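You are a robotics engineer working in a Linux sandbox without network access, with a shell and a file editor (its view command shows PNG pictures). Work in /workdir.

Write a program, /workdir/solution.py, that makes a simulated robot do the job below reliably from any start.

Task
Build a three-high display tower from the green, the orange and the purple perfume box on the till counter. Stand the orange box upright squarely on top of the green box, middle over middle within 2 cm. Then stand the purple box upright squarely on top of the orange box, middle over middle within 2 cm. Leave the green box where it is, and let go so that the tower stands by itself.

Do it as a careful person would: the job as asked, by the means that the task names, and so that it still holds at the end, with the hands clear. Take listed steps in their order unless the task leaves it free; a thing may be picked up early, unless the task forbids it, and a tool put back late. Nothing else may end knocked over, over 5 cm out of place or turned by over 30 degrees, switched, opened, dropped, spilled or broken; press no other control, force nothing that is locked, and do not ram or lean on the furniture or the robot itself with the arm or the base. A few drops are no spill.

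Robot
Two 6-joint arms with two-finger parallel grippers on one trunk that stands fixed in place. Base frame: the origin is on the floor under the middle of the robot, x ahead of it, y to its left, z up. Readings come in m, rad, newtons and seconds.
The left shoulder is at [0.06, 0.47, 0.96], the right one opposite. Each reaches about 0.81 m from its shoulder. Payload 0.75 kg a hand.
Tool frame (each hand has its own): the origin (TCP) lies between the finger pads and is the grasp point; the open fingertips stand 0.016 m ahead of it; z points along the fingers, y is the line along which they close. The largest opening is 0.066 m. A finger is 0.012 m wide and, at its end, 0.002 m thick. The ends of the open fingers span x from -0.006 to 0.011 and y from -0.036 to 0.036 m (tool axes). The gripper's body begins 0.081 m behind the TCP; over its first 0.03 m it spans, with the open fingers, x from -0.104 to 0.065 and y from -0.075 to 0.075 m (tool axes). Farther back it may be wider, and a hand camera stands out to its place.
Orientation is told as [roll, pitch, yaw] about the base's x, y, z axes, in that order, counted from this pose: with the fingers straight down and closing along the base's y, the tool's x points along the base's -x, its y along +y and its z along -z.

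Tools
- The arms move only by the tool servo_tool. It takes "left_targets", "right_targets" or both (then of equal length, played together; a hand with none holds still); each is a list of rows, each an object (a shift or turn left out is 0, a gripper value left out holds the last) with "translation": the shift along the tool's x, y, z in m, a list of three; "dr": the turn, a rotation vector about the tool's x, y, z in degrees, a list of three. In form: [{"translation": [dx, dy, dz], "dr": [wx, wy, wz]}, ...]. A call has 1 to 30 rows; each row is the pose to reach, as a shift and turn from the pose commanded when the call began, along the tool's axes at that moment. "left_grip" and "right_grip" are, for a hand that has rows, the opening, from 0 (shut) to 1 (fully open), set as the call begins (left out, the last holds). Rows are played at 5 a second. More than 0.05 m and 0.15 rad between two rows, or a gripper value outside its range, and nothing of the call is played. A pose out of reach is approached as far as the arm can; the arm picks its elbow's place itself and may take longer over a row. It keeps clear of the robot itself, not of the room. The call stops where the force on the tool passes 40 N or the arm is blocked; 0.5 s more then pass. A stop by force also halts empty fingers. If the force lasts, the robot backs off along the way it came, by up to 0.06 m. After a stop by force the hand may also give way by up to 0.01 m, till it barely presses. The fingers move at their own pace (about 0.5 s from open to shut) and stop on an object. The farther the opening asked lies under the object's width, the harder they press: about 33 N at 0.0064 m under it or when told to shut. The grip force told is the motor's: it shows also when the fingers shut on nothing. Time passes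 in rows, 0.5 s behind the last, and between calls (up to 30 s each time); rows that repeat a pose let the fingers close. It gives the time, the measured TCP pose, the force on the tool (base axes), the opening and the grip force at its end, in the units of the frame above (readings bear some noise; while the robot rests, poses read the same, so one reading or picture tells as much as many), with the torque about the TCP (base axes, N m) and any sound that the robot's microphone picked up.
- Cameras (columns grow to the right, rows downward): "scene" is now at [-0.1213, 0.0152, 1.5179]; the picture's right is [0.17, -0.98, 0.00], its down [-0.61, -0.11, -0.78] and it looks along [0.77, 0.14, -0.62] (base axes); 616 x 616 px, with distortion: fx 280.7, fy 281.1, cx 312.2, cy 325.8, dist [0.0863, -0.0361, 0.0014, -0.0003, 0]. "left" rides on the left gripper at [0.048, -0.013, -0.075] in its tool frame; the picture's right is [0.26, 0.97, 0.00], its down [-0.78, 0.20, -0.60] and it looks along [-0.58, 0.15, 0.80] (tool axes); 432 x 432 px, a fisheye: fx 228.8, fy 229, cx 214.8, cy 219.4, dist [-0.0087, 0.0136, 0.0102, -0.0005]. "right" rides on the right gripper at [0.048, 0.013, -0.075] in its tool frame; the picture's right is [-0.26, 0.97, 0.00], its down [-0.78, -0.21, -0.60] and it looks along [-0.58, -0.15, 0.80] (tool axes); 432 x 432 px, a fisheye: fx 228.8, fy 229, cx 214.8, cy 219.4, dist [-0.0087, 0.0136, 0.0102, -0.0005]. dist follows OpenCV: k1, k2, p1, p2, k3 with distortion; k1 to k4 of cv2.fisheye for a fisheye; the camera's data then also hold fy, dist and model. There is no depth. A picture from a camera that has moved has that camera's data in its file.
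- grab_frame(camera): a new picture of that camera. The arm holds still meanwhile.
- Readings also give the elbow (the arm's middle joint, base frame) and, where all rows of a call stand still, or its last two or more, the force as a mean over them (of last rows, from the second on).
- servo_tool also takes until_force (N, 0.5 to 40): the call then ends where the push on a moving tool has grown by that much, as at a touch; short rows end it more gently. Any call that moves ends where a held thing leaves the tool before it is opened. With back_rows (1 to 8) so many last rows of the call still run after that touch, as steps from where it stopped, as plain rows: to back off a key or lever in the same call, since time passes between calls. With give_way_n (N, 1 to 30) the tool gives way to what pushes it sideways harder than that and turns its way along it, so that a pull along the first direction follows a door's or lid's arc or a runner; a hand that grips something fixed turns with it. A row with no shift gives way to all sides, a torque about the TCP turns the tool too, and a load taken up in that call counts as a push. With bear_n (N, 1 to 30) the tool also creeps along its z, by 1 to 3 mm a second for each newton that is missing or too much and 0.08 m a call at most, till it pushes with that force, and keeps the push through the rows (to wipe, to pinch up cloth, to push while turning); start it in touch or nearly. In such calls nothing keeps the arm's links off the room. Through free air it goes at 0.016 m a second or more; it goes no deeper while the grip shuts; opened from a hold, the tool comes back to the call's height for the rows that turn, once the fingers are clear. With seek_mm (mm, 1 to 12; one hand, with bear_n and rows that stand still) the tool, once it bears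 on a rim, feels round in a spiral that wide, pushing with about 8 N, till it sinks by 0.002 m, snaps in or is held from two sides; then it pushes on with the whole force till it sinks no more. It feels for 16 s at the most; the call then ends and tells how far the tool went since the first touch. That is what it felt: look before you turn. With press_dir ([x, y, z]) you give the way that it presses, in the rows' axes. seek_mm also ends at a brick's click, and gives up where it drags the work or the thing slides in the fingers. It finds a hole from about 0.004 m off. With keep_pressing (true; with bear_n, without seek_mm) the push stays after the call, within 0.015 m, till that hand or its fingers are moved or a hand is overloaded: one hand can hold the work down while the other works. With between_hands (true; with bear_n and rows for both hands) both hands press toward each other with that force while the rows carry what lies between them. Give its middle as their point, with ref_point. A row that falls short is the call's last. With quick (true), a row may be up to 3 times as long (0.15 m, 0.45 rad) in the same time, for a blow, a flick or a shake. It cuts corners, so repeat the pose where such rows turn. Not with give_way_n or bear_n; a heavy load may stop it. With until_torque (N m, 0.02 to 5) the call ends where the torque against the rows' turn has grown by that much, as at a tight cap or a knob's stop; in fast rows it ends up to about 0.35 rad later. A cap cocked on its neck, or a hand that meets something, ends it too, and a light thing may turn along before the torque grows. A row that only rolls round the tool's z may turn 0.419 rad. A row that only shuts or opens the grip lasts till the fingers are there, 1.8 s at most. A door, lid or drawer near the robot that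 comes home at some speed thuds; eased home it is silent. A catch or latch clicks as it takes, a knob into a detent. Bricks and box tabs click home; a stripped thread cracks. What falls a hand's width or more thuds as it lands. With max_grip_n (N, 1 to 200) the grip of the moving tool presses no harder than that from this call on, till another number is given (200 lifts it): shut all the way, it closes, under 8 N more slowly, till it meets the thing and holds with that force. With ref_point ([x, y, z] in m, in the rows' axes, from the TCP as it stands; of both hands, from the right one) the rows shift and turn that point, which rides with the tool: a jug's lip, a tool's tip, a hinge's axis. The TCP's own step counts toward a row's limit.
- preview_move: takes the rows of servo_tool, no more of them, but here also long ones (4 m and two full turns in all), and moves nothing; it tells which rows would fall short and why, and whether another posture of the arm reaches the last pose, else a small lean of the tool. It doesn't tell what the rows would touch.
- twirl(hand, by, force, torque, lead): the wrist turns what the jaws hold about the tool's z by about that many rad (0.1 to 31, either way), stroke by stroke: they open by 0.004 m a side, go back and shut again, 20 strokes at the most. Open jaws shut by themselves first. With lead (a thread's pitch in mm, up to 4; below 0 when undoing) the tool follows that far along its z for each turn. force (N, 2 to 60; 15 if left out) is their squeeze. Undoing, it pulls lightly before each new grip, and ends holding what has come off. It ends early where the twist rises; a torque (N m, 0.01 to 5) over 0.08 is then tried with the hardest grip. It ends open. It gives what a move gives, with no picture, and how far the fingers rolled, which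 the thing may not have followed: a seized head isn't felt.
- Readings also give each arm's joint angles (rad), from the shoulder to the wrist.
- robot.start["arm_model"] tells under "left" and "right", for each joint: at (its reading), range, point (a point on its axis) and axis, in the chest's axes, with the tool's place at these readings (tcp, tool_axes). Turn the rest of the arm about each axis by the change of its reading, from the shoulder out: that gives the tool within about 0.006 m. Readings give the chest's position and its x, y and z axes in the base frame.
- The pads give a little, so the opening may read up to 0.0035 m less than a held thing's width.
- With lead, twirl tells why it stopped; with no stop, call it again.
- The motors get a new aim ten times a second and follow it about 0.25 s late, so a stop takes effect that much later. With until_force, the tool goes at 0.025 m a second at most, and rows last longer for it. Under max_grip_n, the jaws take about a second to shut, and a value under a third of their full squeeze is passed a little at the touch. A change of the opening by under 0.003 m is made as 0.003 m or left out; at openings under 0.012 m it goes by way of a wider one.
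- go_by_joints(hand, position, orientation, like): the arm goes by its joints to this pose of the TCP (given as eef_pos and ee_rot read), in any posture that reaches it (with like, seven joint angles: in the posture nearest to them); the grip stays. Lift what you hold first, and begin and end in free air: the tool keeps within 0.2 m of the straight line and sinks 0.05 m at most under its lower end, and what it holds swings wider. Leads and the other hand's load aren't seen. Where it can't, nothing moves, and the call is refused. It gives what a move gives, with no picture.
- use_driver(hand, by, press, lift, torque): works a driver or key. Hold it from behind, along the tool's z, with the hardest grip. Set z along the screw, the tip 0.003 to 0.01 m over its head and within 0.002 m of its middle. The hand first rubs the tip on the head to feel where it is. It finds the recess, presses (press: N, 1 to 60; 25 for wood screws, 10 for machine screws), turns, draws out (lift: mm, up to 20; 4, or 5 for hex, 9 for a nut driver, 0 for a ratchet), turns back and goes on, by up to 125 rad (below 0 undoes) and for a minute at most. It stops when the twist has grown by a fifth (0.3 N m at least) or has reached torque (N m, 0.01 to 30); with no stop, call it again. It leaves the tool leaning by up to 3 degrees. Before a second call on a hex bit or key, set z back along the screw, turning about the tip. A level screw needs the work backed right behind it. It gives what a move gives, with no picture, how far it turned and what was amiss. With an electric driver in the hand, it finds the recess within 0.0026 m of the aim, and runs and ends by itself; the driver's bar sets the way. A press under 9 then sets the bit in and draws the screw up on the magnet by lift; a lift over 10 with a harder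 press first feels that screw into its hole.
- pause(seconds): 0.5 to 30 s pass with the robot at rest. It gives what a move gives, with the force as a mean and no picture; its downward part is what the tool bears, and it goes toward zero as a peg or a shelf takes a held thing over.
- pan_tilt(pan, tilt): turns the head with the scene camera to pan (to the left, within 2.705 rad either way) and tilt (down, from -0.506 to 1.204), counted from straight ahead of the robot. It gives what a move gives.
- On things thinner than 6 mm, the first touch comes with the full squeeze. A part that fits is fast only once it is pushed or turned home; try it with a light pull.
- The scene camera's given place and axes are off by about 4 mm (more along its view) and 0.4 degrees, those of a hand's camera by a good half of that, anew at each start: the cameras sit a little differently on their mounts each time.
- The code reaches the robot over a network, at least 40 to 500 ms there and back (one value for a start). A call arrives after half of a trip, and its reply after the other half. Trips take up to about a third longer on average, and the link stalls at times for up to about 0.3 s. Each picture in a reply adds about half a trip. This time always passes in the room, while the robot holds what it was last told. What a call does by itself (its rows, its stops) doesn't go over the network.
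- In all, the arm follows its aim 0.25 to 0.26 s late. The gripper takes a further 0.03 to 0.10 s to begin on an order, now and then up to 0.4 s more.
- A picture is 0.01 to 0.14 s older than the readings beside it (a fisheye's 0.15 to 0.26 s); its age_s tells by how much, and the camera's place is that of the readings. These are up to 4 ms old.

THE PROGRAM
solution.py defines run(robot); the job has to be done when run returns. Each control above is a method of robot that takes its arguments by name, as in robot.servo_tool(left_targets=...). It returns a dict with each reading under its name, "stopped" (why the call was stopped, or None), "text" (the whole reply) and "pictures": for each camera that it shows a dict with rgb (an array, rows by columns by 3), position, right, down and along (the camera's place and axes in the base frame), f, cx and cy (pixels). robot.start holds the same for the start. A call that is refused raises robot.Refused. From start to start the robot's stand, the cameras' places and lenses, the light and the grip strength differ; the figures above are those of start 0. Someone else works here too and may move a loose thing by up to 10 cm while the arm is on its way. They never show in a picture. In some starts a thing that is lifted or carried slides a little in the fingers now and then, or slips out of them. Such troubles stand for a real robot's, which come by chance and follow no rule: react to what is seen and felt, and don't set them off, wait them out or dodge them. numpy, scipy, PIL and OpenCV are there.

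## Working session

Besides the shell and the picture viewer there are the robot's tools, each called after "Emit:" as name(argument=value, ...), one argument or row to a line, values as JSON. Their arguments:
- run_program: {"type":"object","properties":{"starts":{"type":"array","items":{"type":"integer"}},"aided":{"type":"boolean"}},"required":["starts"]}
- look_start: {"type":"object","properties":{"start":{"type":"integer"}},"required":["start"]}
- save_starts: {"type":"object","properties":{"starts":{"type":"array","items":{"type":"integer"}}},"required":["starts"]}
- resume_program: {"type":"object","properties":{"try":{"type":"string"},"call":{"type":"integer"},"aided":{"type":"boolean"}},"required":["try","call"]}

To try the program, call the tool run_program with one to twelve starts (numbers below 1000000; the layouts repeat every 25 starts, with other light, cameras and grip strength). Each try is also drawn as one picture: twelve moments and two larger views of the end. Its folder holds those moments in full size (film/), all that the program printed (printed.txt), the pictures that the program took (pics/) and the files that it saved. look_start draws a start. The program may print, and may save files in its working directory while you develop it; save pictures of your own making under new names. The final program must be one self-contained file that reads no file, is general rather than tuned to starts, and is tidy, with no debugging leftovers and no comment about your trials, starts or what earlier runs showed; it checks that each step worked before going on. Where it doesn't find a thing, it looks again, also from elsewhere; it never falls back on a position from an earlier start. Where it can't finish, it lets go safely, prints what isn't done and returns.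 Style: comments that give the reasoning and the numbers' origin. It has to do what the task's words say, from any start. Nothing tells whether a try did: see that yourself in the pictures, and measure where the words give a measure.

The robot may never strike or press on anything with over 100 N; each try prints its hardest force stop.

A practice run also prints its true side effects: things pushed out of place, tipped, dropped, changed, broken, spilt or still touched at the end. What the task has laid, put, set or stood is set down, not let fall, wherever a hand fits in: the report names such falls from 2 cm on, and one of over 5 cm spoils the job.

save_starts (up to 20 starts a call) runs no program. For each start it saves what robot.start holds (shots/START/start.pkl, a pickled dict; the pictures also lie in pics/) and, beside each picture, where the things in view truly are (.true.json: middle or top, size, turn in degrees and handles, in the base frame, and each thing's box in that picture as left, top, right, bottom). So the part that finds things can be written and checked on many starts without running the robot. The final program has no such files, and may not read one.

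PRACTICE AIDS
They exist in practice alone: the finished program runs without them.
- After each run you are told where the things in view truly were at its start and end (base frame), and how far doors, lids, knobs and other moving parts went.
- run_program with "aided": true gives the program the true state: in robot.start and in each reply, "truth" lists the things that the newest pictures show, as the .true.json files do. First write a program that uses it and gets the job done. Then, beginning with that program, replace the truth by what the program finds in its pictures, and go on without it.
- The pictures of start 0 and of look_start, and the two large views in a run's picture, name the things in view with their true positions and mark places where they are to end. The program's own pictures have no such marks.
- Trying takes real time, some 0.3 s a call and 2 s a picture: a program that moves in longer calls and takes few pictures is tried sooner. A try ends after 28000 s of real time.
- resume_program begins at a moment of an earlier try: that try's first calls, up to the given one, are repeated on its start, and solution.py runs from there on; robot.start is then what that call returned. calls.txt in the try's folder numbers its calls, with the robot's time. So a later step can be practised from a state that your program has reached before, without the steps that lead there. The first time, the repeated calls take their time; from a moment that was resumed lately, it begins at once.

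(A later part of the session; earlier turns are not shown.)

```bash
cd /workdir; mkdir -p dev; python3 -c "
import pickle,json,cv2,numpy as np
ims=[]
for s in [1,2,4,11,15,24]:
    d=pickle.load(open(f'shots/{s}/start.pkl','rb'))
    ims.append(d['pictures']['scene']['rgb'][:,:,::-1])
cv2.imwrite('dev/m1.png',np.vstack([np.hstack(ims[:3]),np.hstack(ims[3:])]))
ims=[]
for s in range(12):
    d=pickle.load(open(f'shots/{s}/start.pkl','rb'))
    t=json.load(open(f'shots/{s}/pics/000_scene.true.json'))
    b=[th['box'] for th in t['things'] if 'perfume' in th['name']][1]
    cx,cy=(b[0]+b[2])//2,(b[1]+b[3])//2
    im=d['pictures']['scene']['rgb'][cy-45:cy+55,cx-90:cx+90,::-1]
    ims.append(cv2.resize(im,None,fx=3,fy=3,interpolation=cv2.INTER_CUBIC))
cv2.imwrite('dev/m2.png',np.vstack([np.hstack(ims[i:i+3]) for i in range(0,12,3)]))
for s in range(40):
    d=pickle.load(open(f'shots/{s}/start.pkl','rb'))
    print(s,d['left_ee_rot'],d['right_ee_rot'],d['left_joint angles'],d['right_joint angles'])
"
```

```text
0 [0.0, 0.005, 0.002] [0.0, 0.007, -0.002] [0.0, -0.337, 0.0, 1.587, 0.0, 1.899, 0.0] [0.002, -0.337, 0.0, 1.587, 0.0, 1.899, 0.003]
1 [0.002, 0.007, 0.002] [-0.001, 0.007, -0.002] [0.002, -0.337, 0.0, 1.587, -0.002, 1.901, 0.003] [0.0, -0.337, 0.0, 1.587, -0.002, 1.899, 0.0]
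2 [0.0, 0.007, 0.003] [-0.007, 0.007, 0.0] [0.0, -0.339, 0.0, 1.587, 0.0, 1.899, 0.003] [0.853, 0.051, 0.0, 1.014, 0.0, 2.086, 0.853]
3 [0.002, 0.011, 0.0] [-0.002, 0.009, 0.002] [0.003, -0.335, 0.0, 1.588, -0.002, 1.901, 0.003] [0.0, -0.337, 0.0, 1.588, -0.002, 1.899, -0.003]
4 [0.009, 0.005, 0.0] [0.0, 0.009, 0.0] [0.866, 0.227, 0.0, 0.768, 0.0, 2.157, 0.864] [0.002, -0.337, 0.0, 1.587, 0.0, 1.899, 0.002]
5 [0.0, 0.005, -0.003] [-0.009, 0.006, 0.0] [-0.002, -0.337, 0.0, 1.585, 0.0, 1.899, -0.005] [0.857, 0.099, 0.0, 0.951, -0.002, 2.101, 0.857]
6 [-0.002, 0.009, -0.002] [-0.002, 0.006, 0.002] [-0.003, -0.335, 0.0, 1.588, 0.002, 1.899, -0.005] [0.0, -0.337, 0.0, 1.585, -0.002, 1.899, -0.003]
7 [0.0, 0.009, 0.002] [-0.001, 0.01, -0.005] [0.002, -0.335, 0.0, 1.587, 0.0, 1.899, 0.003] [-0.002, -0.335, 0.0, 1.587, -0.002, 1.901, 0.002]
8 [0.0, 0.005, 0.004] [-0.007, 0.007, 0.0] [0.0, -0.339, 0.0, 1.587, 0.0, 1.899, 0.002] [0.853, 0.052, 0.0, 1.011, 0.0, 2.089, 0.853]
9 [0.002, 0.01, 0.002] [0.002, 0.007, -0.005] [0.002, -0.337, 0.0, 1.588, -0.002, 1.901, 0.002] [-0.002, -0.337, 0.0, 1.588, 0.002, 1.899, 0.003]
10 [0.009, 0.003, 0.002] [0.002, 0.009, -0.005] [1.037, 0.23, 0.0, 0.763, 0.0, 2.159, 1.037] [-0.002, -0.335, 0.0, 1.587, 0.002, 1.899, 0.002]
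11 [0.002, 0.011, 0.0] [-0.01, 0.005, 0.0] [0.0, -0.337, 0.0, 1.588, -0.002, 1.901, 0.0] [1.038, 0.239, 0.0, 0.75, 0.0, 2.162, 1.038]
12 [0.001, 0.01, -0.005] [0.0, 0.007, -0.002] [0.003, -0.335, 0.0, 1.587, -0.002, 1.901, -0.003] [0.0, -0.337, 0.0, 1.588, 0.0, 1.899, 0.0]
13 [0.0, 0.01, -0.002] [0.0, 0.009, -0.002] [-0.002, -0.335, 0.0, 1.588, 0.0, 1.899, -0.003] [-0.002, -0.337, 0.0, 1.588, 0.0, 1.901, -0.002]
14 [0.002, 0.009, 0.002] [-0.01, 0.004, -0.002] [0.002, -0.337, 0.0, 1.588, -0.002, 1.901, 0.002] [0.857, 0.099, 0.0, 0.953, -0.003, 2.101, 0.855]
15 [0.009, 0.007, -0.002] [-0.002, 0.011, 0.0] [1.038, 0.23, 0.0, 0.763, 0.002, 2.159, 1.037] [-0.002, -0.337, 0.0, 1.588, -0.002, 1.901, -0.003]
16 [-0.002, 0.011, 0.0] [-0.009, 0.007, 0.0] [-0.003, -0.335, 0.0, 1.588, 0.002, 1.901, -0.003] [0.86, 0.154, 0.0, 0.876, 0.0, 2.122, 0.859]
17 [0.011, 0.005, 0.002] [0.0, 0.01, -0.004] [1.038, 0.283, 0.0, 0.684, 0.0, 2.185, 1.037] [0.0, -0.335, 0.0, 1.588, 0.002, 1.899, 0.002]
18 [0.0, 0.007, 0.0] [-0.009, 0.005, 0.0] [0.002, -0.337, 0.0, 1.588, 0.0, 1.899, 0.0] [0.859, 0.103, 0.0, 0.946, -0.002, 2.103, 0.857]
19 [0.002, 0.007, 0.002] [0.003, 0.005, -0.004] [0.003, -0.337, 0.0, 1.588, -0.002, 1.899, 0.003] [-0.002, -0.337, 0.0, 1.587, 0.003, 1.899, 0.002]
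20 [0.002, 0.009, 0.002] [-0.007, 0.005, 0.0] [0.003, -0.339, 0.0, 1.587, -0.002, 1.901, 0.002] [1.038, 0.291, 0.0, 0.67, 0.002, 2.19, 1.038]
21 [0.002, 0.009, 0.001] [-0.007, 0.009, 0.004] [0.003, -0.286, 0.0, 1.407, -0.002, 2.032, 0.002] [0.864, 0.208, 0.0, 0.799, 0.003, 2.147, 0.862]
22 [0.001, 0.009, 0.0] [-0.009, 0.007, 0.0] [0.002, -0.337, 0.0, 1.588, -0.002, 1.899, 0.002] [0.86, 0.192, 0.0, 0.826, 0.0, 2.138, 0.86]
23 [0.002, 0.01, 0.0] [-0.009, 0.007, 0.002] [0.003, -0.335, 0.0, 1.587, -0.002, 1.901, 0.002] [0.864, 0.209, 0.0, 0.798, 0.0, 2.147, 0.86]
24 [0.0, 0.009, -0.004] [-0.007, 0.001, -0.002] [0.0, -0.337, 0.0, 1.587, 0.0, 1.901, -0.003] [0.859, 0.079, 0.0, 0.977, -0.002, 2.094, 0.857]
25 [0.002, 0.007, 0.001] [0.002, 0.009, -0.003] [0.002, -0.337, 0.0, 1.587, -0.002, 1.901, 0.002] [0.0, -0.337, 0.0, 1.587, 0.002, 1.899, 0.003]
26 [0.009, 0.005, -0.002] [-0.002, 0.007, -0.002] [1.038, 0.276, 0.0, 0.695, 0.0, 2.182, 1.037] [0.0, -0.337, 0.0, 1.587, -0.002, 1.899, 0.0]
27 [0.0, 0.008, 0.004] [-0.009, 0.004, 0.0] [0.0, -0.337, 0.0, 1.588, 0.0, 1.901, 0.002] [0.86, 0.122, 0.0, 0.92, -0.003, 2.108, 0.857]
28 [0.001, 0.01, 0.0] [-0.01, 0.005, 0.0] [0.003, -0.337, 0.0, 1.588, -0.002, 1.901, 0.003] [1.038, 0.241, 0.0, 0.752, 0.0, 2.161, 1.037]
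29 [0.007, 0.003, 0.0] [0.0, 0.007, -0.002] [1.037, 0.258, 0.0, 0.721, 0.0, 2.171, 1.037] [0.002, -0.337, 0.0, 1.587, 0.0, 1.899, 0.002]
30 [-0.002, 0.008, -0.002] [-0.009, 0.007, 0.0] [-0.002, -0.335, 0.0, 1.587, 0.002, 1.901, -0.003] [0.859, 0.14, 0.0, 0.899, 0.0, 2.115, 0.857]
31 [-0.002, 0.008, -0.002] [-0.002, 0.005, 0.002] [-0.003, -0.335, 0.0, 1.588, 0.002, 1.899, -0.005] [0.0, -0.337, 0.0, 1.585, -0.002, 1.899, -0.003]
32 [0.0, 0.009, 0.004] [-0.002, 0.011, -0.005] [0.002, -0.335, 0.0, 1.587, 0.0, 1.899, 0.003] [-0.002, -0.335, 0.0, 1.587, -0.002, 1.901, 0.002]
33 [0.0, 0.007, 0.002] [-0.009, 0.007, 0.0] [0.0, -0.337, 0.0, 1.587, 0.0, 1.899, 0.002] [0.857, 0.108, 0.0, 0.939, 0.0, 2.105, 0.855]
34 [0.002, 0.007, 0.002] [0.002, 0.009, -0.005] [0.002, -0.339, 0.0, 1.588, -0.002, 1.899, 0.002] [-0.002, -0.337, 0.0, 1.588, 0.002, 1.899, 0.003]
35 [0.004, 0.002, 0.0] [0.0, 0.009, -0.005] [1.038, 0.283, 0.0, 0.682, 0.0, 2.18, 1.038] [-0.002, -0.335, 0.0, 1.587, 0.002, 1.899, 0.002]
36 [0.002, 0.011, 0.0] [-0.011, 0.005, 0.0] [0.0, -0.337, 0.0, 1.588, -0.002, 1.901, 0.0] [1.038, 0.26, 0.0, 0.723, 0.0, 2.173, 1.038]
37 [0.002, 0.011, -0.005] [0.0, 0.007, -0.002] [0.003, -0.335, 0.0, 1.587, -0.002, 1.901, -0.003] [0.0, -0.337, 0.0, 1.588, 0.002, 1.899, 0.0]
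38 [0.0, 0.01, -0.002] [0.0, 0.009, 0.0] [-0.002, -0.335, 0.0, 1.588, 0.0, 1.899, -0.003] [-0.002, -0.337, 0.0, 1.588, 0.0, 1.901, -0.002]
39 [0.002, 0.009, 0.002] [-0.011, 0.007, -0.001] [0.002, -0.337, 0.0, 1.588, -0.002, 1.901, 0.002] [0.86, 0.162, 0.0, 0.866, -0.002, 2.126, 0.86]
```

View /workdir/dev/m1.png

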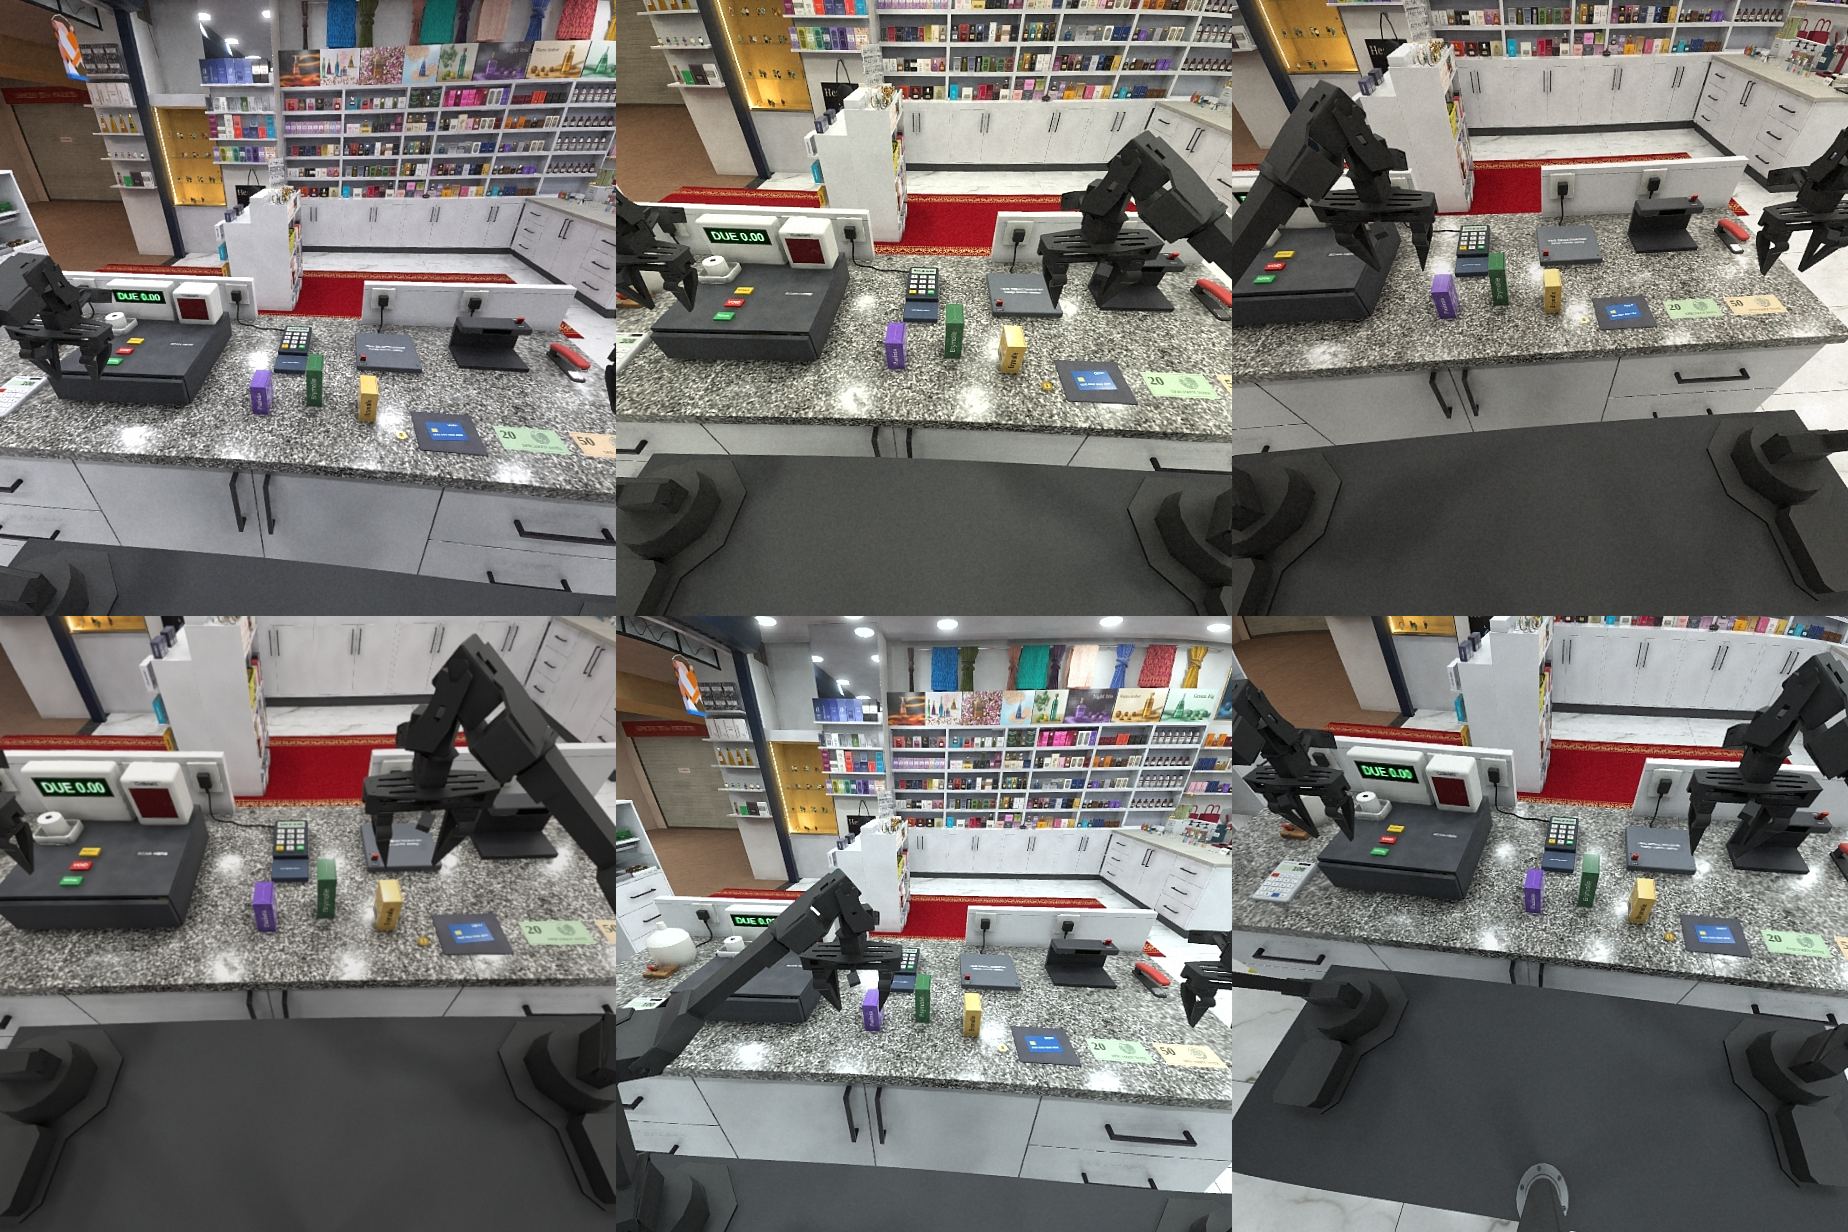

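View /workdir/dev/m2.png

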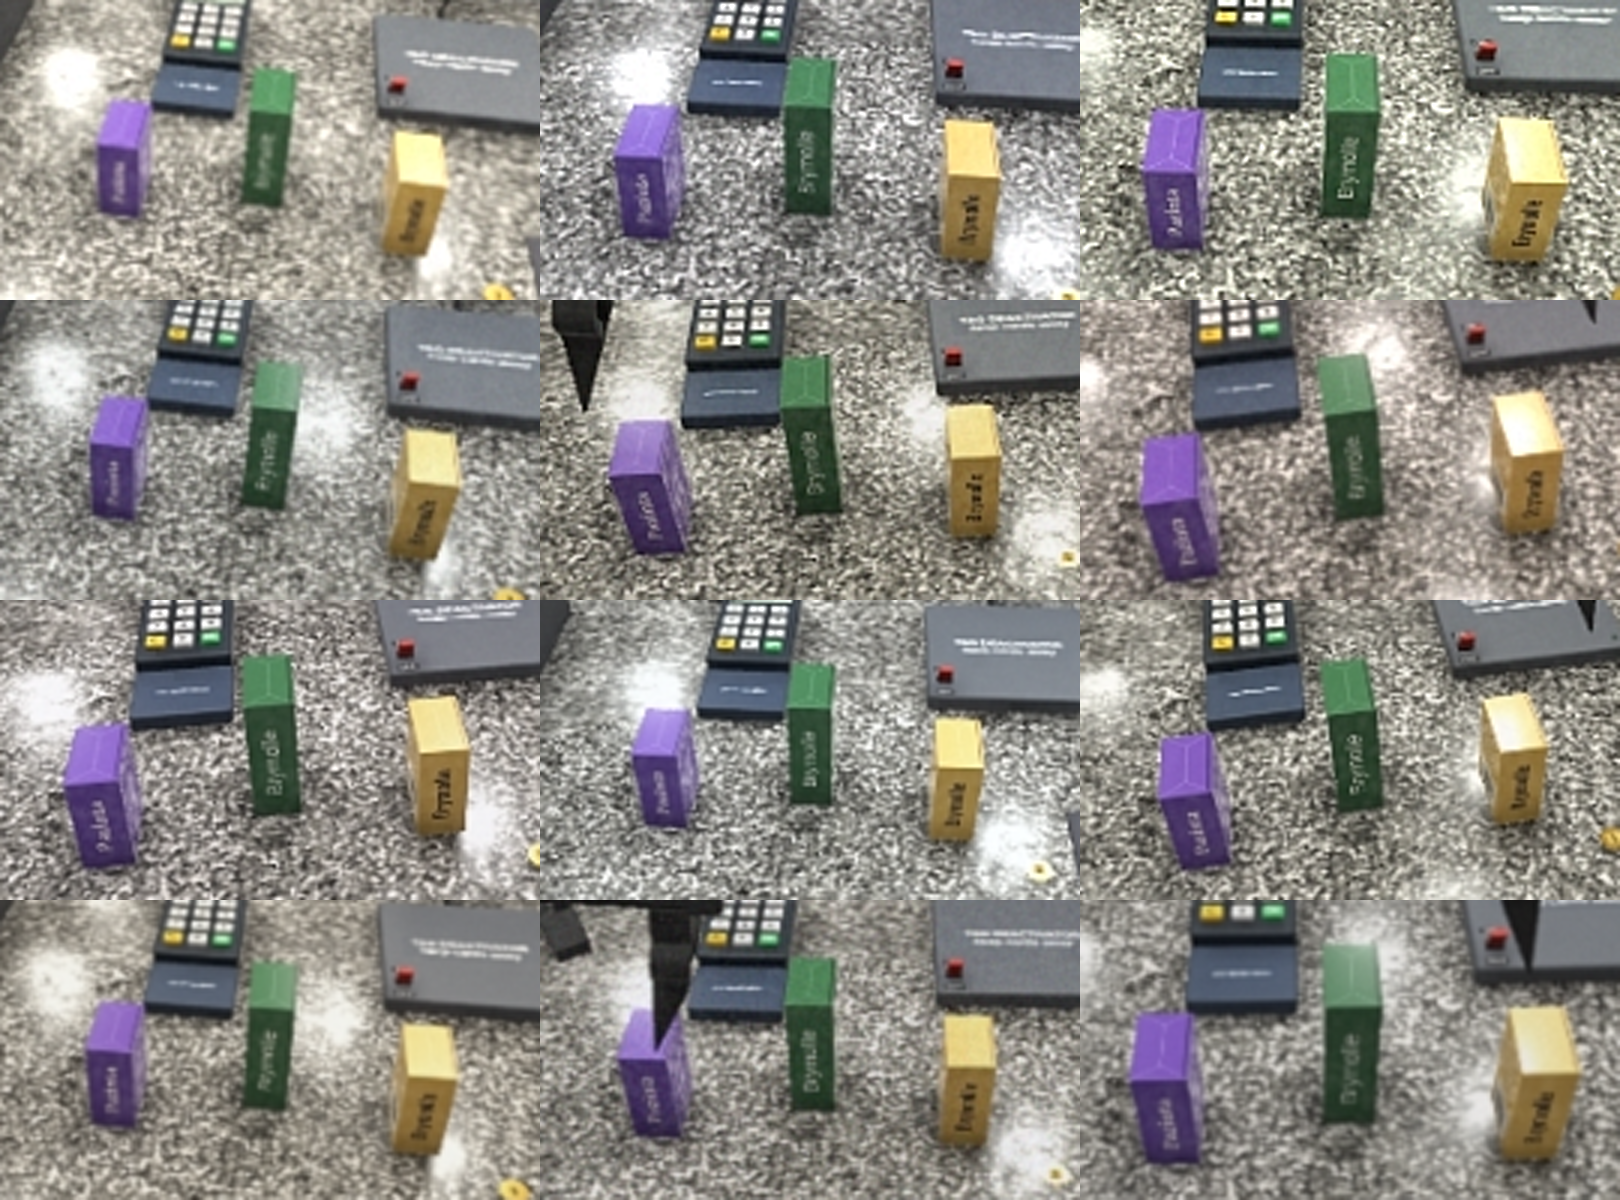

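```bash
cd /workdir; cat > dev/reach.py <<'E'
import numpy as np
L=0.3058+0.3
for name,g,o,p in [('A',(.54,.01),(.5,-.13),(.5,.15)),('B',(.54,.06),(.5,-.08),(.5,.2)),('C',(.44,-.04),(.4,-.18),(.4,.1))]:
  for col,src,zb in [('orange',o,1.025),('purple',p,1.12)]:
    for side in (1,-1):
      sh=np.array([.06,.47*side,.96])
      out=[]
      for phi in (0,10,15,20,25,30,45):
        f=np.radians(phi); d=np.array([np.cos(f),0,-np.sin(f)])
        h=max(0.05,0.012+0.065*np.cos(f)-0.081*np.sin(f))
        a=np.linalg.norm(np.array([src[0]-.018,src[1],.9+h])-.2*d-sh)
        b=np.linalg.norm(np.array([g[0]-.018,g[1],zb+h+.015])-.2*d-sh)
        out.append(f'{phi}:h{h*1e3:.0f} {a:.3f}/{b:.3f}')
      print(name,col,'L' if side>0 else 'R',' '.join(out))
E
python3 dev/reach.py
cat > solution.py <<'E'
import numpy as np, pickle, time
from scipy.spatial.transform import Rotation as Rot
DOWN=np.diag([-1.,1,-1])
LOG=[]
def pose(r,h):
    T=np.eye(4); T[:3,:3]=Rot.from_euler('xyz',r[h+'_ee_rot']).as_matrix()@DOWN; T[:3,3]=r[h+'_eef_pos']; return T
def mk(p,phi,yaw=0):
    T=np.eye(4); T[:3,:3]=Rot.from_euler('xyz',[0,np.radians(phi-90),np.radians(yaw)]).as_matrix()@DOWN; T[:3,3]=p; return T
def run(robot):
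    st={'r':robot.start}
    def call(name,**k):
        r=getattr(robot,name)(**k); LOG.append((name,k,r))
        if 'left_eef_pos' in r: st['r']=r
        return r
    def move(h,T,step=0.03,**k):
        D=np.linalg.inv(pose(st['r'],h))@T
        rv=Rot.from_matrix(D[:3,:3]).as_rotvec(); t=D[:3,3]
        n=int(max(1,np.ceil(np.linalg.norm(t)/step),np.ceil(np.linalg.norm(rv)/0.1)))
        rows=[{'translation':list(t*i/n),'dr':list(np.degrees(rv)*i/n)} for i in range(1,n+1)]
        r=call('servo_tool',**{h+'_targets':rows},**k)
        P=pose(r,h)
        print('move err',np.round((P[:3,3]-T[:3,3])*1e3,1),np.round(np.degrees(Rot.from_matrix(P[:3,:3]@T[:3,:3].T).as_rotvec()),1),r['stopped'],r[h+'_contact_force'],r[h+'_joint angles'],list(r['pictures']),r['t'])
        return r
    print(robot.start['truth'][:1] if isinstance(robot.start['truth'],list) else robot.start['truth'].keys())
    h='right'
    try:
        for T in [mk([.36,-.13,1.06],30),mk([.38,-.13,1.0],20),mk([.42,-.13,.975],20),mk([.40,0.0,1.09],20),mk([.45,0.01,1.09],20),mk([.52,0.01,1.09],20),mk([.38,-.13,1.09],20),mk([.38,-.13,1.0],20)]:
            r=move(h,T); r=move(h,T); r=move(h,T)
            r=call('grab_frame',camera=h)
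        print(r['text']); print(r.keys())
        r=move(h,T); print(r['text']); print(r.keys())
        r=call('preview_move',right_targets=[{'translation':[0,0,.5]}]); print(r)
        r=call('pan_tilt',pan=0,tilt=0.7); print(r.keys(), list(r['pictures']))
        r=call('grab_frame',camera='scene')
    finally:
        pickle.dump(LOG,open('log.pkl','wb'))
E
```

```text
A orange L 0:h77 0.640/0.552 10:h62 0.642/0.560 15:h54 0.644/0.564 20:h50 0.647/0.571 25:h50 0.651/0.580 30:h50 0.656/0.590 45:h50 0.675/0.623
A orange R 0:h77 0.406/0.569 10:h62 0.409/0.576 15:h54 0.412/0.581 20:h50 0.417/0.587 25:h50 0.423/0.596 30:h50 0.431/0.606 45:h50 0.460/0.638
A purple L 0:h77 0.390/0.586 10:h62 0.393/0.596 15:h54 0.396/0.602 20:h50 0.401/0.611 25:h50 0.407/0.621 30:h50 0.415/0.633 45:h50 0.445/0.670
A purple R 0:h77 0.659/0.602 10:h62 0.661/0.612 15:h54 0.662/0.618 20:h50 0.665/0.626 25:h50 0.669/0.636 30:h50 0.674/0.648 45:h50 0.693/0.684
B orange L 0:h77 0.593/0.511 10:h62 0.595/0.519 15:h54 0.597/0.524 20:h50 0.601/0.532 25:h50 0.605/0.541 30:h50 0.610/0.552 45:h50 0.631/0.587
B orange R 0:h77 0.449/0.612 10:h62 0.452/0.618 15:h54 0.454/0.623 20:h50 0.459/0.629 25:h50 0.464/0.637 30:h50 0.471/0.646 45:h50 0.498/0.676
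B purple L 0:h77 0.350/0.548 10:h62 0.353/0.559 15:h54 0.357/0.565 20:h50 0.362/0.574 25:h50 0.369/0.585 30:h50 0.378/0.598 45:h50 0.411/0.637
B purple R 0:h77 0.706/0.643 10:h62 0.708/0.652 15:h54 0.709/0.657 20:h50 0.712/0.665 25:h50 0.716/0.675 30:h50 0.720/0.686 45:h50 0.738/0.720
C orange L 0:h77 0.662/0.558 10:h62 0.663/0.564 15:h54 0.664/0.568 20:h50 0.666/0.574 25:h50 0.669/0.582 30:h50 0.673/0.590 45:h50 0.687/0.618
C orange R 0:h77 0.315/0.486 10:h62 0.318/0.493 15:h54 0.321/0.498 20:h50 0.325/0.505 25:h50 0.331/0.513 30:h50 0.338/0.523 45:h50 0.366/0.554
C purple L 0:h77 0.390/0.591 10:h62 0.392/0.601 15:h54 0.394/0.606 20:h50 0.398/0.614 25:h50 0.403/0.623 30:h50 0.409/0.634 45:h50 0.432/0.666
C purple R 0:h77 0.583/0.524 10:h62 0.585/0.535 15:h54 0.586/0.540 20:h50 0.588/0.549 25:h50 0.592/0.560 30:h50 0.596/0.571 45:h50 0.612/0.606
```

Emit:
run_program(
  starts=[0],
  aided=true,
)

```text
start 0: the program ran to its end; ended at 34 s after 36 calls; force stops 0; side effects: none; picture: runs/003_start0/film.png
truly, at the start (base frame, m): perfume box middle [0.5, -0.13, 0.947], turned 0.0 degrees; perfume box middle [0.54, 0.01, 0.962], turned 0.0 degrees; perfume box middle [0.5, 0.15, 0.947], turned 0.0 degrees; till total key middle [0.53, 0.56, 1.004], slid to -0.0 (shut 0.0, open 0.004); banknote middle [0.45, -0.51, 0.9], its own corners [[0.416, -0.44, 0.9], [0.416, -0.58, 0.9], [0.484, -0.58, 0.9], [0.484, -0.44, 0.9]], 100% lying open; bank card middle [0.45, -0.32, 0.904], turned -85.0 degrees; till void key middle [0.58, 0.56, 1.004], slid to -0.0 (shut 0.0, open 0.004); change mat middle [0.45, -0.32, 0.902], turned -90.0 degrees; banknote middle [0.45, -0.68, 0.9], its own corners [[0.416, -0.61, 0.9], [0.416, -0.75, 0.9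], [0.484, -0.75, 0.9], [0.484, -0.61, 0.9]], 100% lying open; till no sale key middle [0.63, 0.56, 1.004], slid to -0.0 (shut 0.0, open 0.004); cash drawer middle [0.606, 0.53, 0.932], slid to 0.0 (shut 0.0, open 0.22); coin middle [0.43, -0.21, 0.901], turned -90.0 degrees
truly, at the end (base frame, m): perfume box middle [0.5, -0.13, 0.947], turned 0.0 degrees; perfume box middle [0.54, 0.01, 0.962], turned 0.0 degrees; perfume box middle [0.5, 0.15, 0.947], turned 0.0 degrees; coin middle [0.43, -0.21, 0.901], turned -90.0 degrees; bank card middle [0.45, -0.32, 0.904], turned -85.0 degrees; change mat middle [0.45, -0.32, 0.902], turned -90.0 degrees; till total key middle [0.53, 0.56, 1.004], slid to -0.0 (shut 0.0, open 0.004); till void key middle [0.58, 0.56, 1.004], slid to -0.0 (shut 0.0, open 0.004); till no sale key middle [0.63, 0.56, 1.004], slid to -0.0 (shut 0.0, open 0.004); cash drawer middle [0.606, 0.53, 0.932], slid to 0.0 (shut 0.0, open 0.22); banknote middle [0.45, -0.51, 0.9], its own corners [[0.416, -0.44, 0.9], [0.416, -0.58, 0.9], [0.484, -0.58, 0.9], [0.484, -0.44, 0.9]], 100% lying open; tag deactivator middle [0.77, -0.21, 0.911], turned -90.0 degrees
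truly, parts that move: till total key slides from 0 (shut) to 4 (open) mm: -0 at the start, -0 to -0 on the way, -0 at the end; till void key slides from 0 (shut) to 4 (open) mm: -0 at the start, -0 to -0 on the way, -0 at the end; till no sale key slides from 0 (shut) to 4 (open) mm: -0 at the start, -0 to -0 on the way, -0 at the end; cash drawer slides from 0 (shut) to 220 (open) mm: 0 at the start, 0 to 0 on the way, 0 at the end; tag deactivator power switch turns from 0 (shut) to 50 (open) degrees: -0 at the start, -0 to -0 on the way, -0 at the end; card terminal enter key slides from 0 (shut) to 4 (open) mm: -0 at the start, -0 to -0 on the way, -0 at the end; card terminal zero key slides from 0 (shut) to 4 (open) mm: -0 at the start, -0 to -0 on the way, -0 at the end; card terminal clear key slides from 0 (shut) to 4 (open) mm: -0 at the start, -0 to -0 on the way, -0 at the end
op_z': [0.9, 0.995]}, {'name': 'perfume box', 'centre': [0.54, 0.01, 0.962], 'size': [0.07, 0.042, 0.125], 'yaw': 0.0, 'tilt': 0, 'foot_top_z': [0.9, 1.025]}, {'name': 'perfume box', 'centre': [0.5, 0.15, 0.947], 'size': [0.07, 0.042, 0.095], 'yaw': 0.0, 'tilt': 0, 'foot_top_z': [0.9, 0.995]}, {'name': 'coin', 'centre': [0.43, -0.21, 0.901], 'size': [0.026, 0.025, 0.002], 'yaw': -90.0, 'tilt': 0, 'foot_top_z': [0.9, 0.902]}, {'name': 'bank card', 'centre': [0.45, -0.32, 0.904], 'size': [0.086, 0.054, 0.001], 'yaw': -85.0, 'tilt': 0, 'foot_top_z': [0.904, 0.905]}, {'name': 'change mat', 'centre': [0.45, -0.32, 0.902], 'size': [0.15, 0.12, 0.004], 'yaw': -90.0, 'tilt': 0, 'foot_top_z': [0.9, 0.904]}, {'name': 'till total key', 'centre': [0.53, 0.56, 1.004], 'handles': [[0.53, 0.56, 1.007]], 'moves': 'slides', 'axis': [0.0, 0.0, -1.0], 'now': -0.0, 'shut_open': [0.0, 0.004]}, {'name': 'tag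 deactivator power switch', 'centre': [0.695, -0.13, 0.934], 'handles': [[0.691, -0.13, 0.942]], 'moves': 'turns', 'axis': [0.0, 1.0, 0.0], 'pivot': [0.7, -0.13, 0.922], 'now': -0.0, 'shut_open': [0.0, 50.0]}, {'name': 'till void key', 'centre': [0.58, 0.56, 1.004], 'handles': [[0.58, 0.56, 1.007]], 'moves': 'slides', 'axis': [0.0, 0.0, -1.0], 'now': -0.0, 'shut_open': [0.0, 0.004]}, {'name': 'till no sale key', 'centre': [0.63, 0.56, 1.004], 'handles': [[0.63, 0.56, 1.007]], 'moves': 'slides', 'axis': [0.0, 0.0, -1.0], 'now': -0.0, 'shut_open': [0.0, 0.004]}, {'name': 'cash drawer', 'centre': [0.606, 0.53, 0.932], 'handles': [[0.475, 0.53, 0.96]], 'moves': 'slides', 'axis': [-1.0, 0.0, 0.0], 'now': 0.0, 'shut_open': [0.0, 0.22]}, {'name': 'banknote', 'centre': [0.45, -0.51, 0.9], 'corners': [[0.484, -0.44, 0.9], [0.416, -0.44, 0.9], [0.416, -0.58, 0.9], [0.484, -0.58, 0.9]], 'top_z': 0.901, 'own_corners': [[0.416, -0.44, 0.9], [0.416, -0.58, 0.9], [0.484, -0.58, 0.9], [0.484, -0.44, 0.9]], 'lies_open': 1.0}, {'name': 'tag deactivator', 'centre': [0.77, -0.21, 0.911], 'size': [0.2, 0.2, 0.022], 'yaw': -90.0, 'tilt': 0, 'foot_top_z': [0.9, 0.922]}], 'pictures': {}}
dict_keys(['stopped', 'text', 't', 'left_eef_pos', 'left_ee_rot', 'left_contact_force', 'left_wrist_torque', 'left_gripper_width', 'left_grip_force', 'left_joint angles', 'left_elbow', 'right_eef_pos', 'right_ee_rot', 'right_contact_force', 'right_wrist_torque', 'right_gripper_width', 'right_grip_force', 'right_joint angles', 'right_elbow', 'chest position', 'chest axes', 'head pan, tilt', 'truth', 'pictures']) []
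```

```bash
cd /workdir; ls runs/003_start0 runs/003_start0/pics; cut -c1-260 runs/003_start0/printed.txt | head -70
```

```text
runs/003_start0:
calls.txt
film
film.png
log.pkl
pics
printed.txt
solution.py

runs/003_start0/pics:
000_left.json
000_left.png
000_right.json
000_right.png
000_scene.json
000_scene.png
004_right.json
004_right.png
009_right.json
009_right.png
014_right.json
014_right.png
018_right.json
018_right.png
023_right.json
023_right.png
028_right.json
028_right.png
033_right.json
033_right.png
037_right.json
037_right.png
042_scene.json
042_scene.png
[{'name': 'perfume box', 'centre': [0.5, -0.13, 0.947], 'size': [0.07, 0.042, 0.095], 'yaw': 0.0, 'tilt': 0, 'foot_top_z': [0.9, 0.995]}]
move err [-0.7 -4.6 -3.4] [-0.4  0.5  0.1] None [-3.2, -12.2, -3.3] [1.21, 0.054, 0.0, 1.852, -1.131, 1.1, 1.689] [] 3.0
move err [ 0.8  1.5 -0.2] [-0.2 -0.5  0.2] None [-2.5, -13.9, -2.2] [1.215, 0.07, 0.0, 1.829, -1.145, 1.107, 1.696] [] 3.9
move err [0.3 0.9 1.3] [-0.1 -0.4 -0.4] None [-2.1, -12.4, -3.7] [1.216, 0.07, 0.0, 1.824, -1.141, 1.117, 1.696] [] 4.8
move err [-0.8  4.6  6.2] [ 0.7  0.3 -0.2] None [-0.4, 2.1, 5.5] [1.206, 0.204, 0.0, 1.955, -1.454, 1.079, 2.073] [] 6.5
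move err [ 0.3 -0.5 -0.8] [ 0.2 -0.1  0.1] None [-1.3, 2.4, 5.7] [1.197, 0.206, 0.0, 1.986, -1.485, 1.07, 2.105] [] 7.5
move err [ 0.3 -0.6 -0.9] [ 0.2 -0.2  0.3] None [-0.6, 3.0, 5.3] [1.197, 0.206, 0.0, 1.986, -1.485, 1.07, 2.105] [] 8.4
move err [-1.5 -5.4 -4.5] [-1.1  0.5 -0.5] None [-6.5, -10.6, 3.0] [1.101, 0.3, 0.0, 1.951, -1.553, 1.002, 2.142] [] 10.0
move err [ 1.1  0.  -0.8] [-0.2 -0.1 -0. ] None [-6.1, -10.8, 2.9] [1.1, 0.304, 0.0, 1.937, -1.567, 0.993, 2.152] [] 10.9
move err [ 0.7  0.7 -1.7] [-0.   0.1  0.2] None [-3.3, -8.4, 0.7] [1.1, 0.304, 0.0, 1.937, -1.566, 0.988, 2.152] [] 11.8
move err [-0.6 -0.1 -0.4] [ 0.3 -0.   0.5] None [-4.8, -19.0, -3.0] [1.257, 0.492, 0.0, 1.206, -1.243, 1.222, 1.587] [] 14.1
move err [0.  1.5 0.4] [ 0.4 -0.  -0.1] None [-4.2, -19.2, -3.6] [1.258, 0.504, 0.0, 1.185, -1.241, 1.236, 1.583] [] 15.0
move err [-0.2  0.7  1.4] [-0.3 -0.  -0.1] None [-4.0, -16.6, -3.6] [1.258, 0.504, 0.0, 1.18, -1.239, 1.241, 1.567] [] 15.9
move err [-5.2 -2.   1.1] [-0.5  0.1 -0.3] None [-10.0, -19.5, -3.4] [1.18, 0.6, 0.0, 1.018, -1.21, 1.196, 1.47] [] 17.4
move err [ 1.1  0.4 -0.2] [-0.1 -0.   0. ] None [-9.3, -20.3, -4.0] [1.171, 0.616, 0.0, 0.995, -1.21, 1.18, 1.464] [] 18.3
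move err [ 1.3  1.7 -1.1] [-0.1 -0.   0.1] None [-9.6, -20.8, -4.7] [1.171, 0.621, 0.0, 0.99, -1.21, 1.18, 1.464] [] 19.3
move err [ 0.6 -1.1 -1.4] [ 0.   0.1 -0.2] None [-14.4, -23.3, -4.1] [1.052, 0.778, 0.0, 0.707, -1.133, 1.126, 1.292] [] 20.9
move err [ 1.1  1.  -0.1] [0.3 0.1 0.1] None [-14.5, -23.9, -6.1] [1.052, 0.784, 0.0, 0.695, -1.127, 1.122, 1.285] [] 21.9
move err [ 1.1  1.1 -0.1] [0.3 0.1 0.2] None [-8.9, -19.3, -4.9] [1.052, 0.784, 0.0, 0.695, -1.127, 1.122, 1.283] [] 22.8
move err [ 3.8  3.9 -7.8] [-1.   0.3 -0.2] None [6.3, 13.2, -0.4] [1.194, 0.099, 0.0, 1.815, -1.332, 1.121, 1.773] [] 25.3
move err [-1.8 -0.1 -1.2] [ 0.  -0.1  0. ] None [8.2, 13.0, 0.0] [1.204, 0.072, 0.0, 1.833, -1.333, 1.127, 1.784] [] 26.2
move err [-1.6 -0.8 -0.3] [ 0.1 -0.1 -0.1] None [3.6, 10.8, -3.1] [1.204, 0.07, 0.0, 1.833, -1.332, 1.129, 1.784] [] 27.1
move err [-0.5 -4.3 17.7] [ 1.6 -0.8 -0.2] None [-1.5, 2.3, 5.3] [1.197, 0.161, 0.0, 1.984, -1.473, 1.077, 2.086] [] 28.7
move err [ 0.7 -1.1 -2.3] [-0.3 -0.1  0.1] None [-1.9, -2.6, 4.3] [1.197, 0.209, 0.0, 1.986, -1.484, 1.075, 2.101] [] 29.6
move err [-0.2 -0.7 -4.9] [-0.8  0.4  0.3] None [-2.6, -5.4, -0.6] [1.199, 0.213, 0.0, 1.986, -1.477, 1.07, 2.091] [] 30.5
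taken
dict_keys(['stopped', 'text', 'taken', 'truth', 'pictures'])
move err [-0.2  0.7 -3.9] [-0.4  0.5  0.1] None [-2.1, -7.1, -3.6] [1.199, 0.213, 0.0, 1.979, -1.471, 1.07, 2.089] [] 31.8
t: 31.8
left_eef_pos: [0.3004, 0.4703, 1.1581]
left_ee_rot: [0.002, 0.005, 0.002]
left_contact_force: [-1.1, 0.7, -1.8]
left_wrist_torque: [-0.11, -0.31, -0.03]
left_gripper_width: 0.0661
left_grip_force: 0.1
left_joint angles: [0.0, -0.337, 0.0, 1.587, -0.002, 1.899, 0.0]
left_elbow: [0.0169, 0.4701, 1.263]
right_eef_pos: [0.3798, -0.1293, 0.9961]
right_ee_rot: [-0.018, -1.213, 0.019]
right_contact_force: [-2.1, -7.1, -3.6]
right_wrist_torque: [0.03, -0.01, 0.24]
right_gripper_width: 0.0661
right_grip_force: 0.0
right_joint angles: [1.199, 0.213, 0.0, 1.979, -1.471, 1.07, 2.089]
right_elbow: [0.1039, -0.3568, 1.2409]
right joints allow a turn about the tool's z of: [0.873, -5.061]
chest position: [-0.0, -0.0001, 0.9601]
chest axes: [[1.0, 0.0, 0.0], [0.0, 1.0, 0.0], [0.0, 0.0, 1.0]]
head pan, tilt: [0.175, 0.67]
dict_keys(['stopped', 'text', 't', 'left_eef_pos', 'left_ee_rot', 'left_contact_force', 'left_wrist_torque', 'left_gripper_width', 'left_grip_force', 'left_joint angles', 'left_elbow', 'right_eef_pos', 'right_ee_rot', 'right_contact_force', 'right_wrist_torque
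{'stopped': None, 'text': 'right hand would fall short: row 1 (row 1: joint 2 at its end (1 is at the shoulder); short by 0.124 m and 0.0 rad; no clear posture reaches the last pose from here)', 'right hand would fall short': 'row 1 (row 1: joint 2 at its end 
dict_keys(['stopped', 'text', 't', 'left_eef_pos', 'left_ee_rot', 'left_contact_force', 'left_wrist_torque', 'left_gripper_width', 'left_grip_force', 'left_joint angles', 'left_elbow', 'right_eef_pos', 'right_ee_rot', 'right_contact_force', 'right_wrist_torque
```

```bash
cd /workdir; python3 -c "
import pickle,cv2,numpy as np
L=pickle.load(open('runs/003_start0/log.pkl','rb'))
ims=[r['pictures']['right']['rgb'][:,:,::-1] for n,k,r in L if 'right' in r['pictures']]
print(len(ims))
cv2.imwrite('dev/m1.png',np.vstack([np.hstack(ims[:4]),np.hstack(ims[4:8])]))
print([r['text'][:600] for n,k,r in L if n=='preview_move'])
"
```

```text
8
['right hand would fall short: row 1 (row 1: joint 2 at its end (1 is at the shoulder); short by 0.124 m and 0.0 rad; no clear posture reaches the last pose from here)']
```

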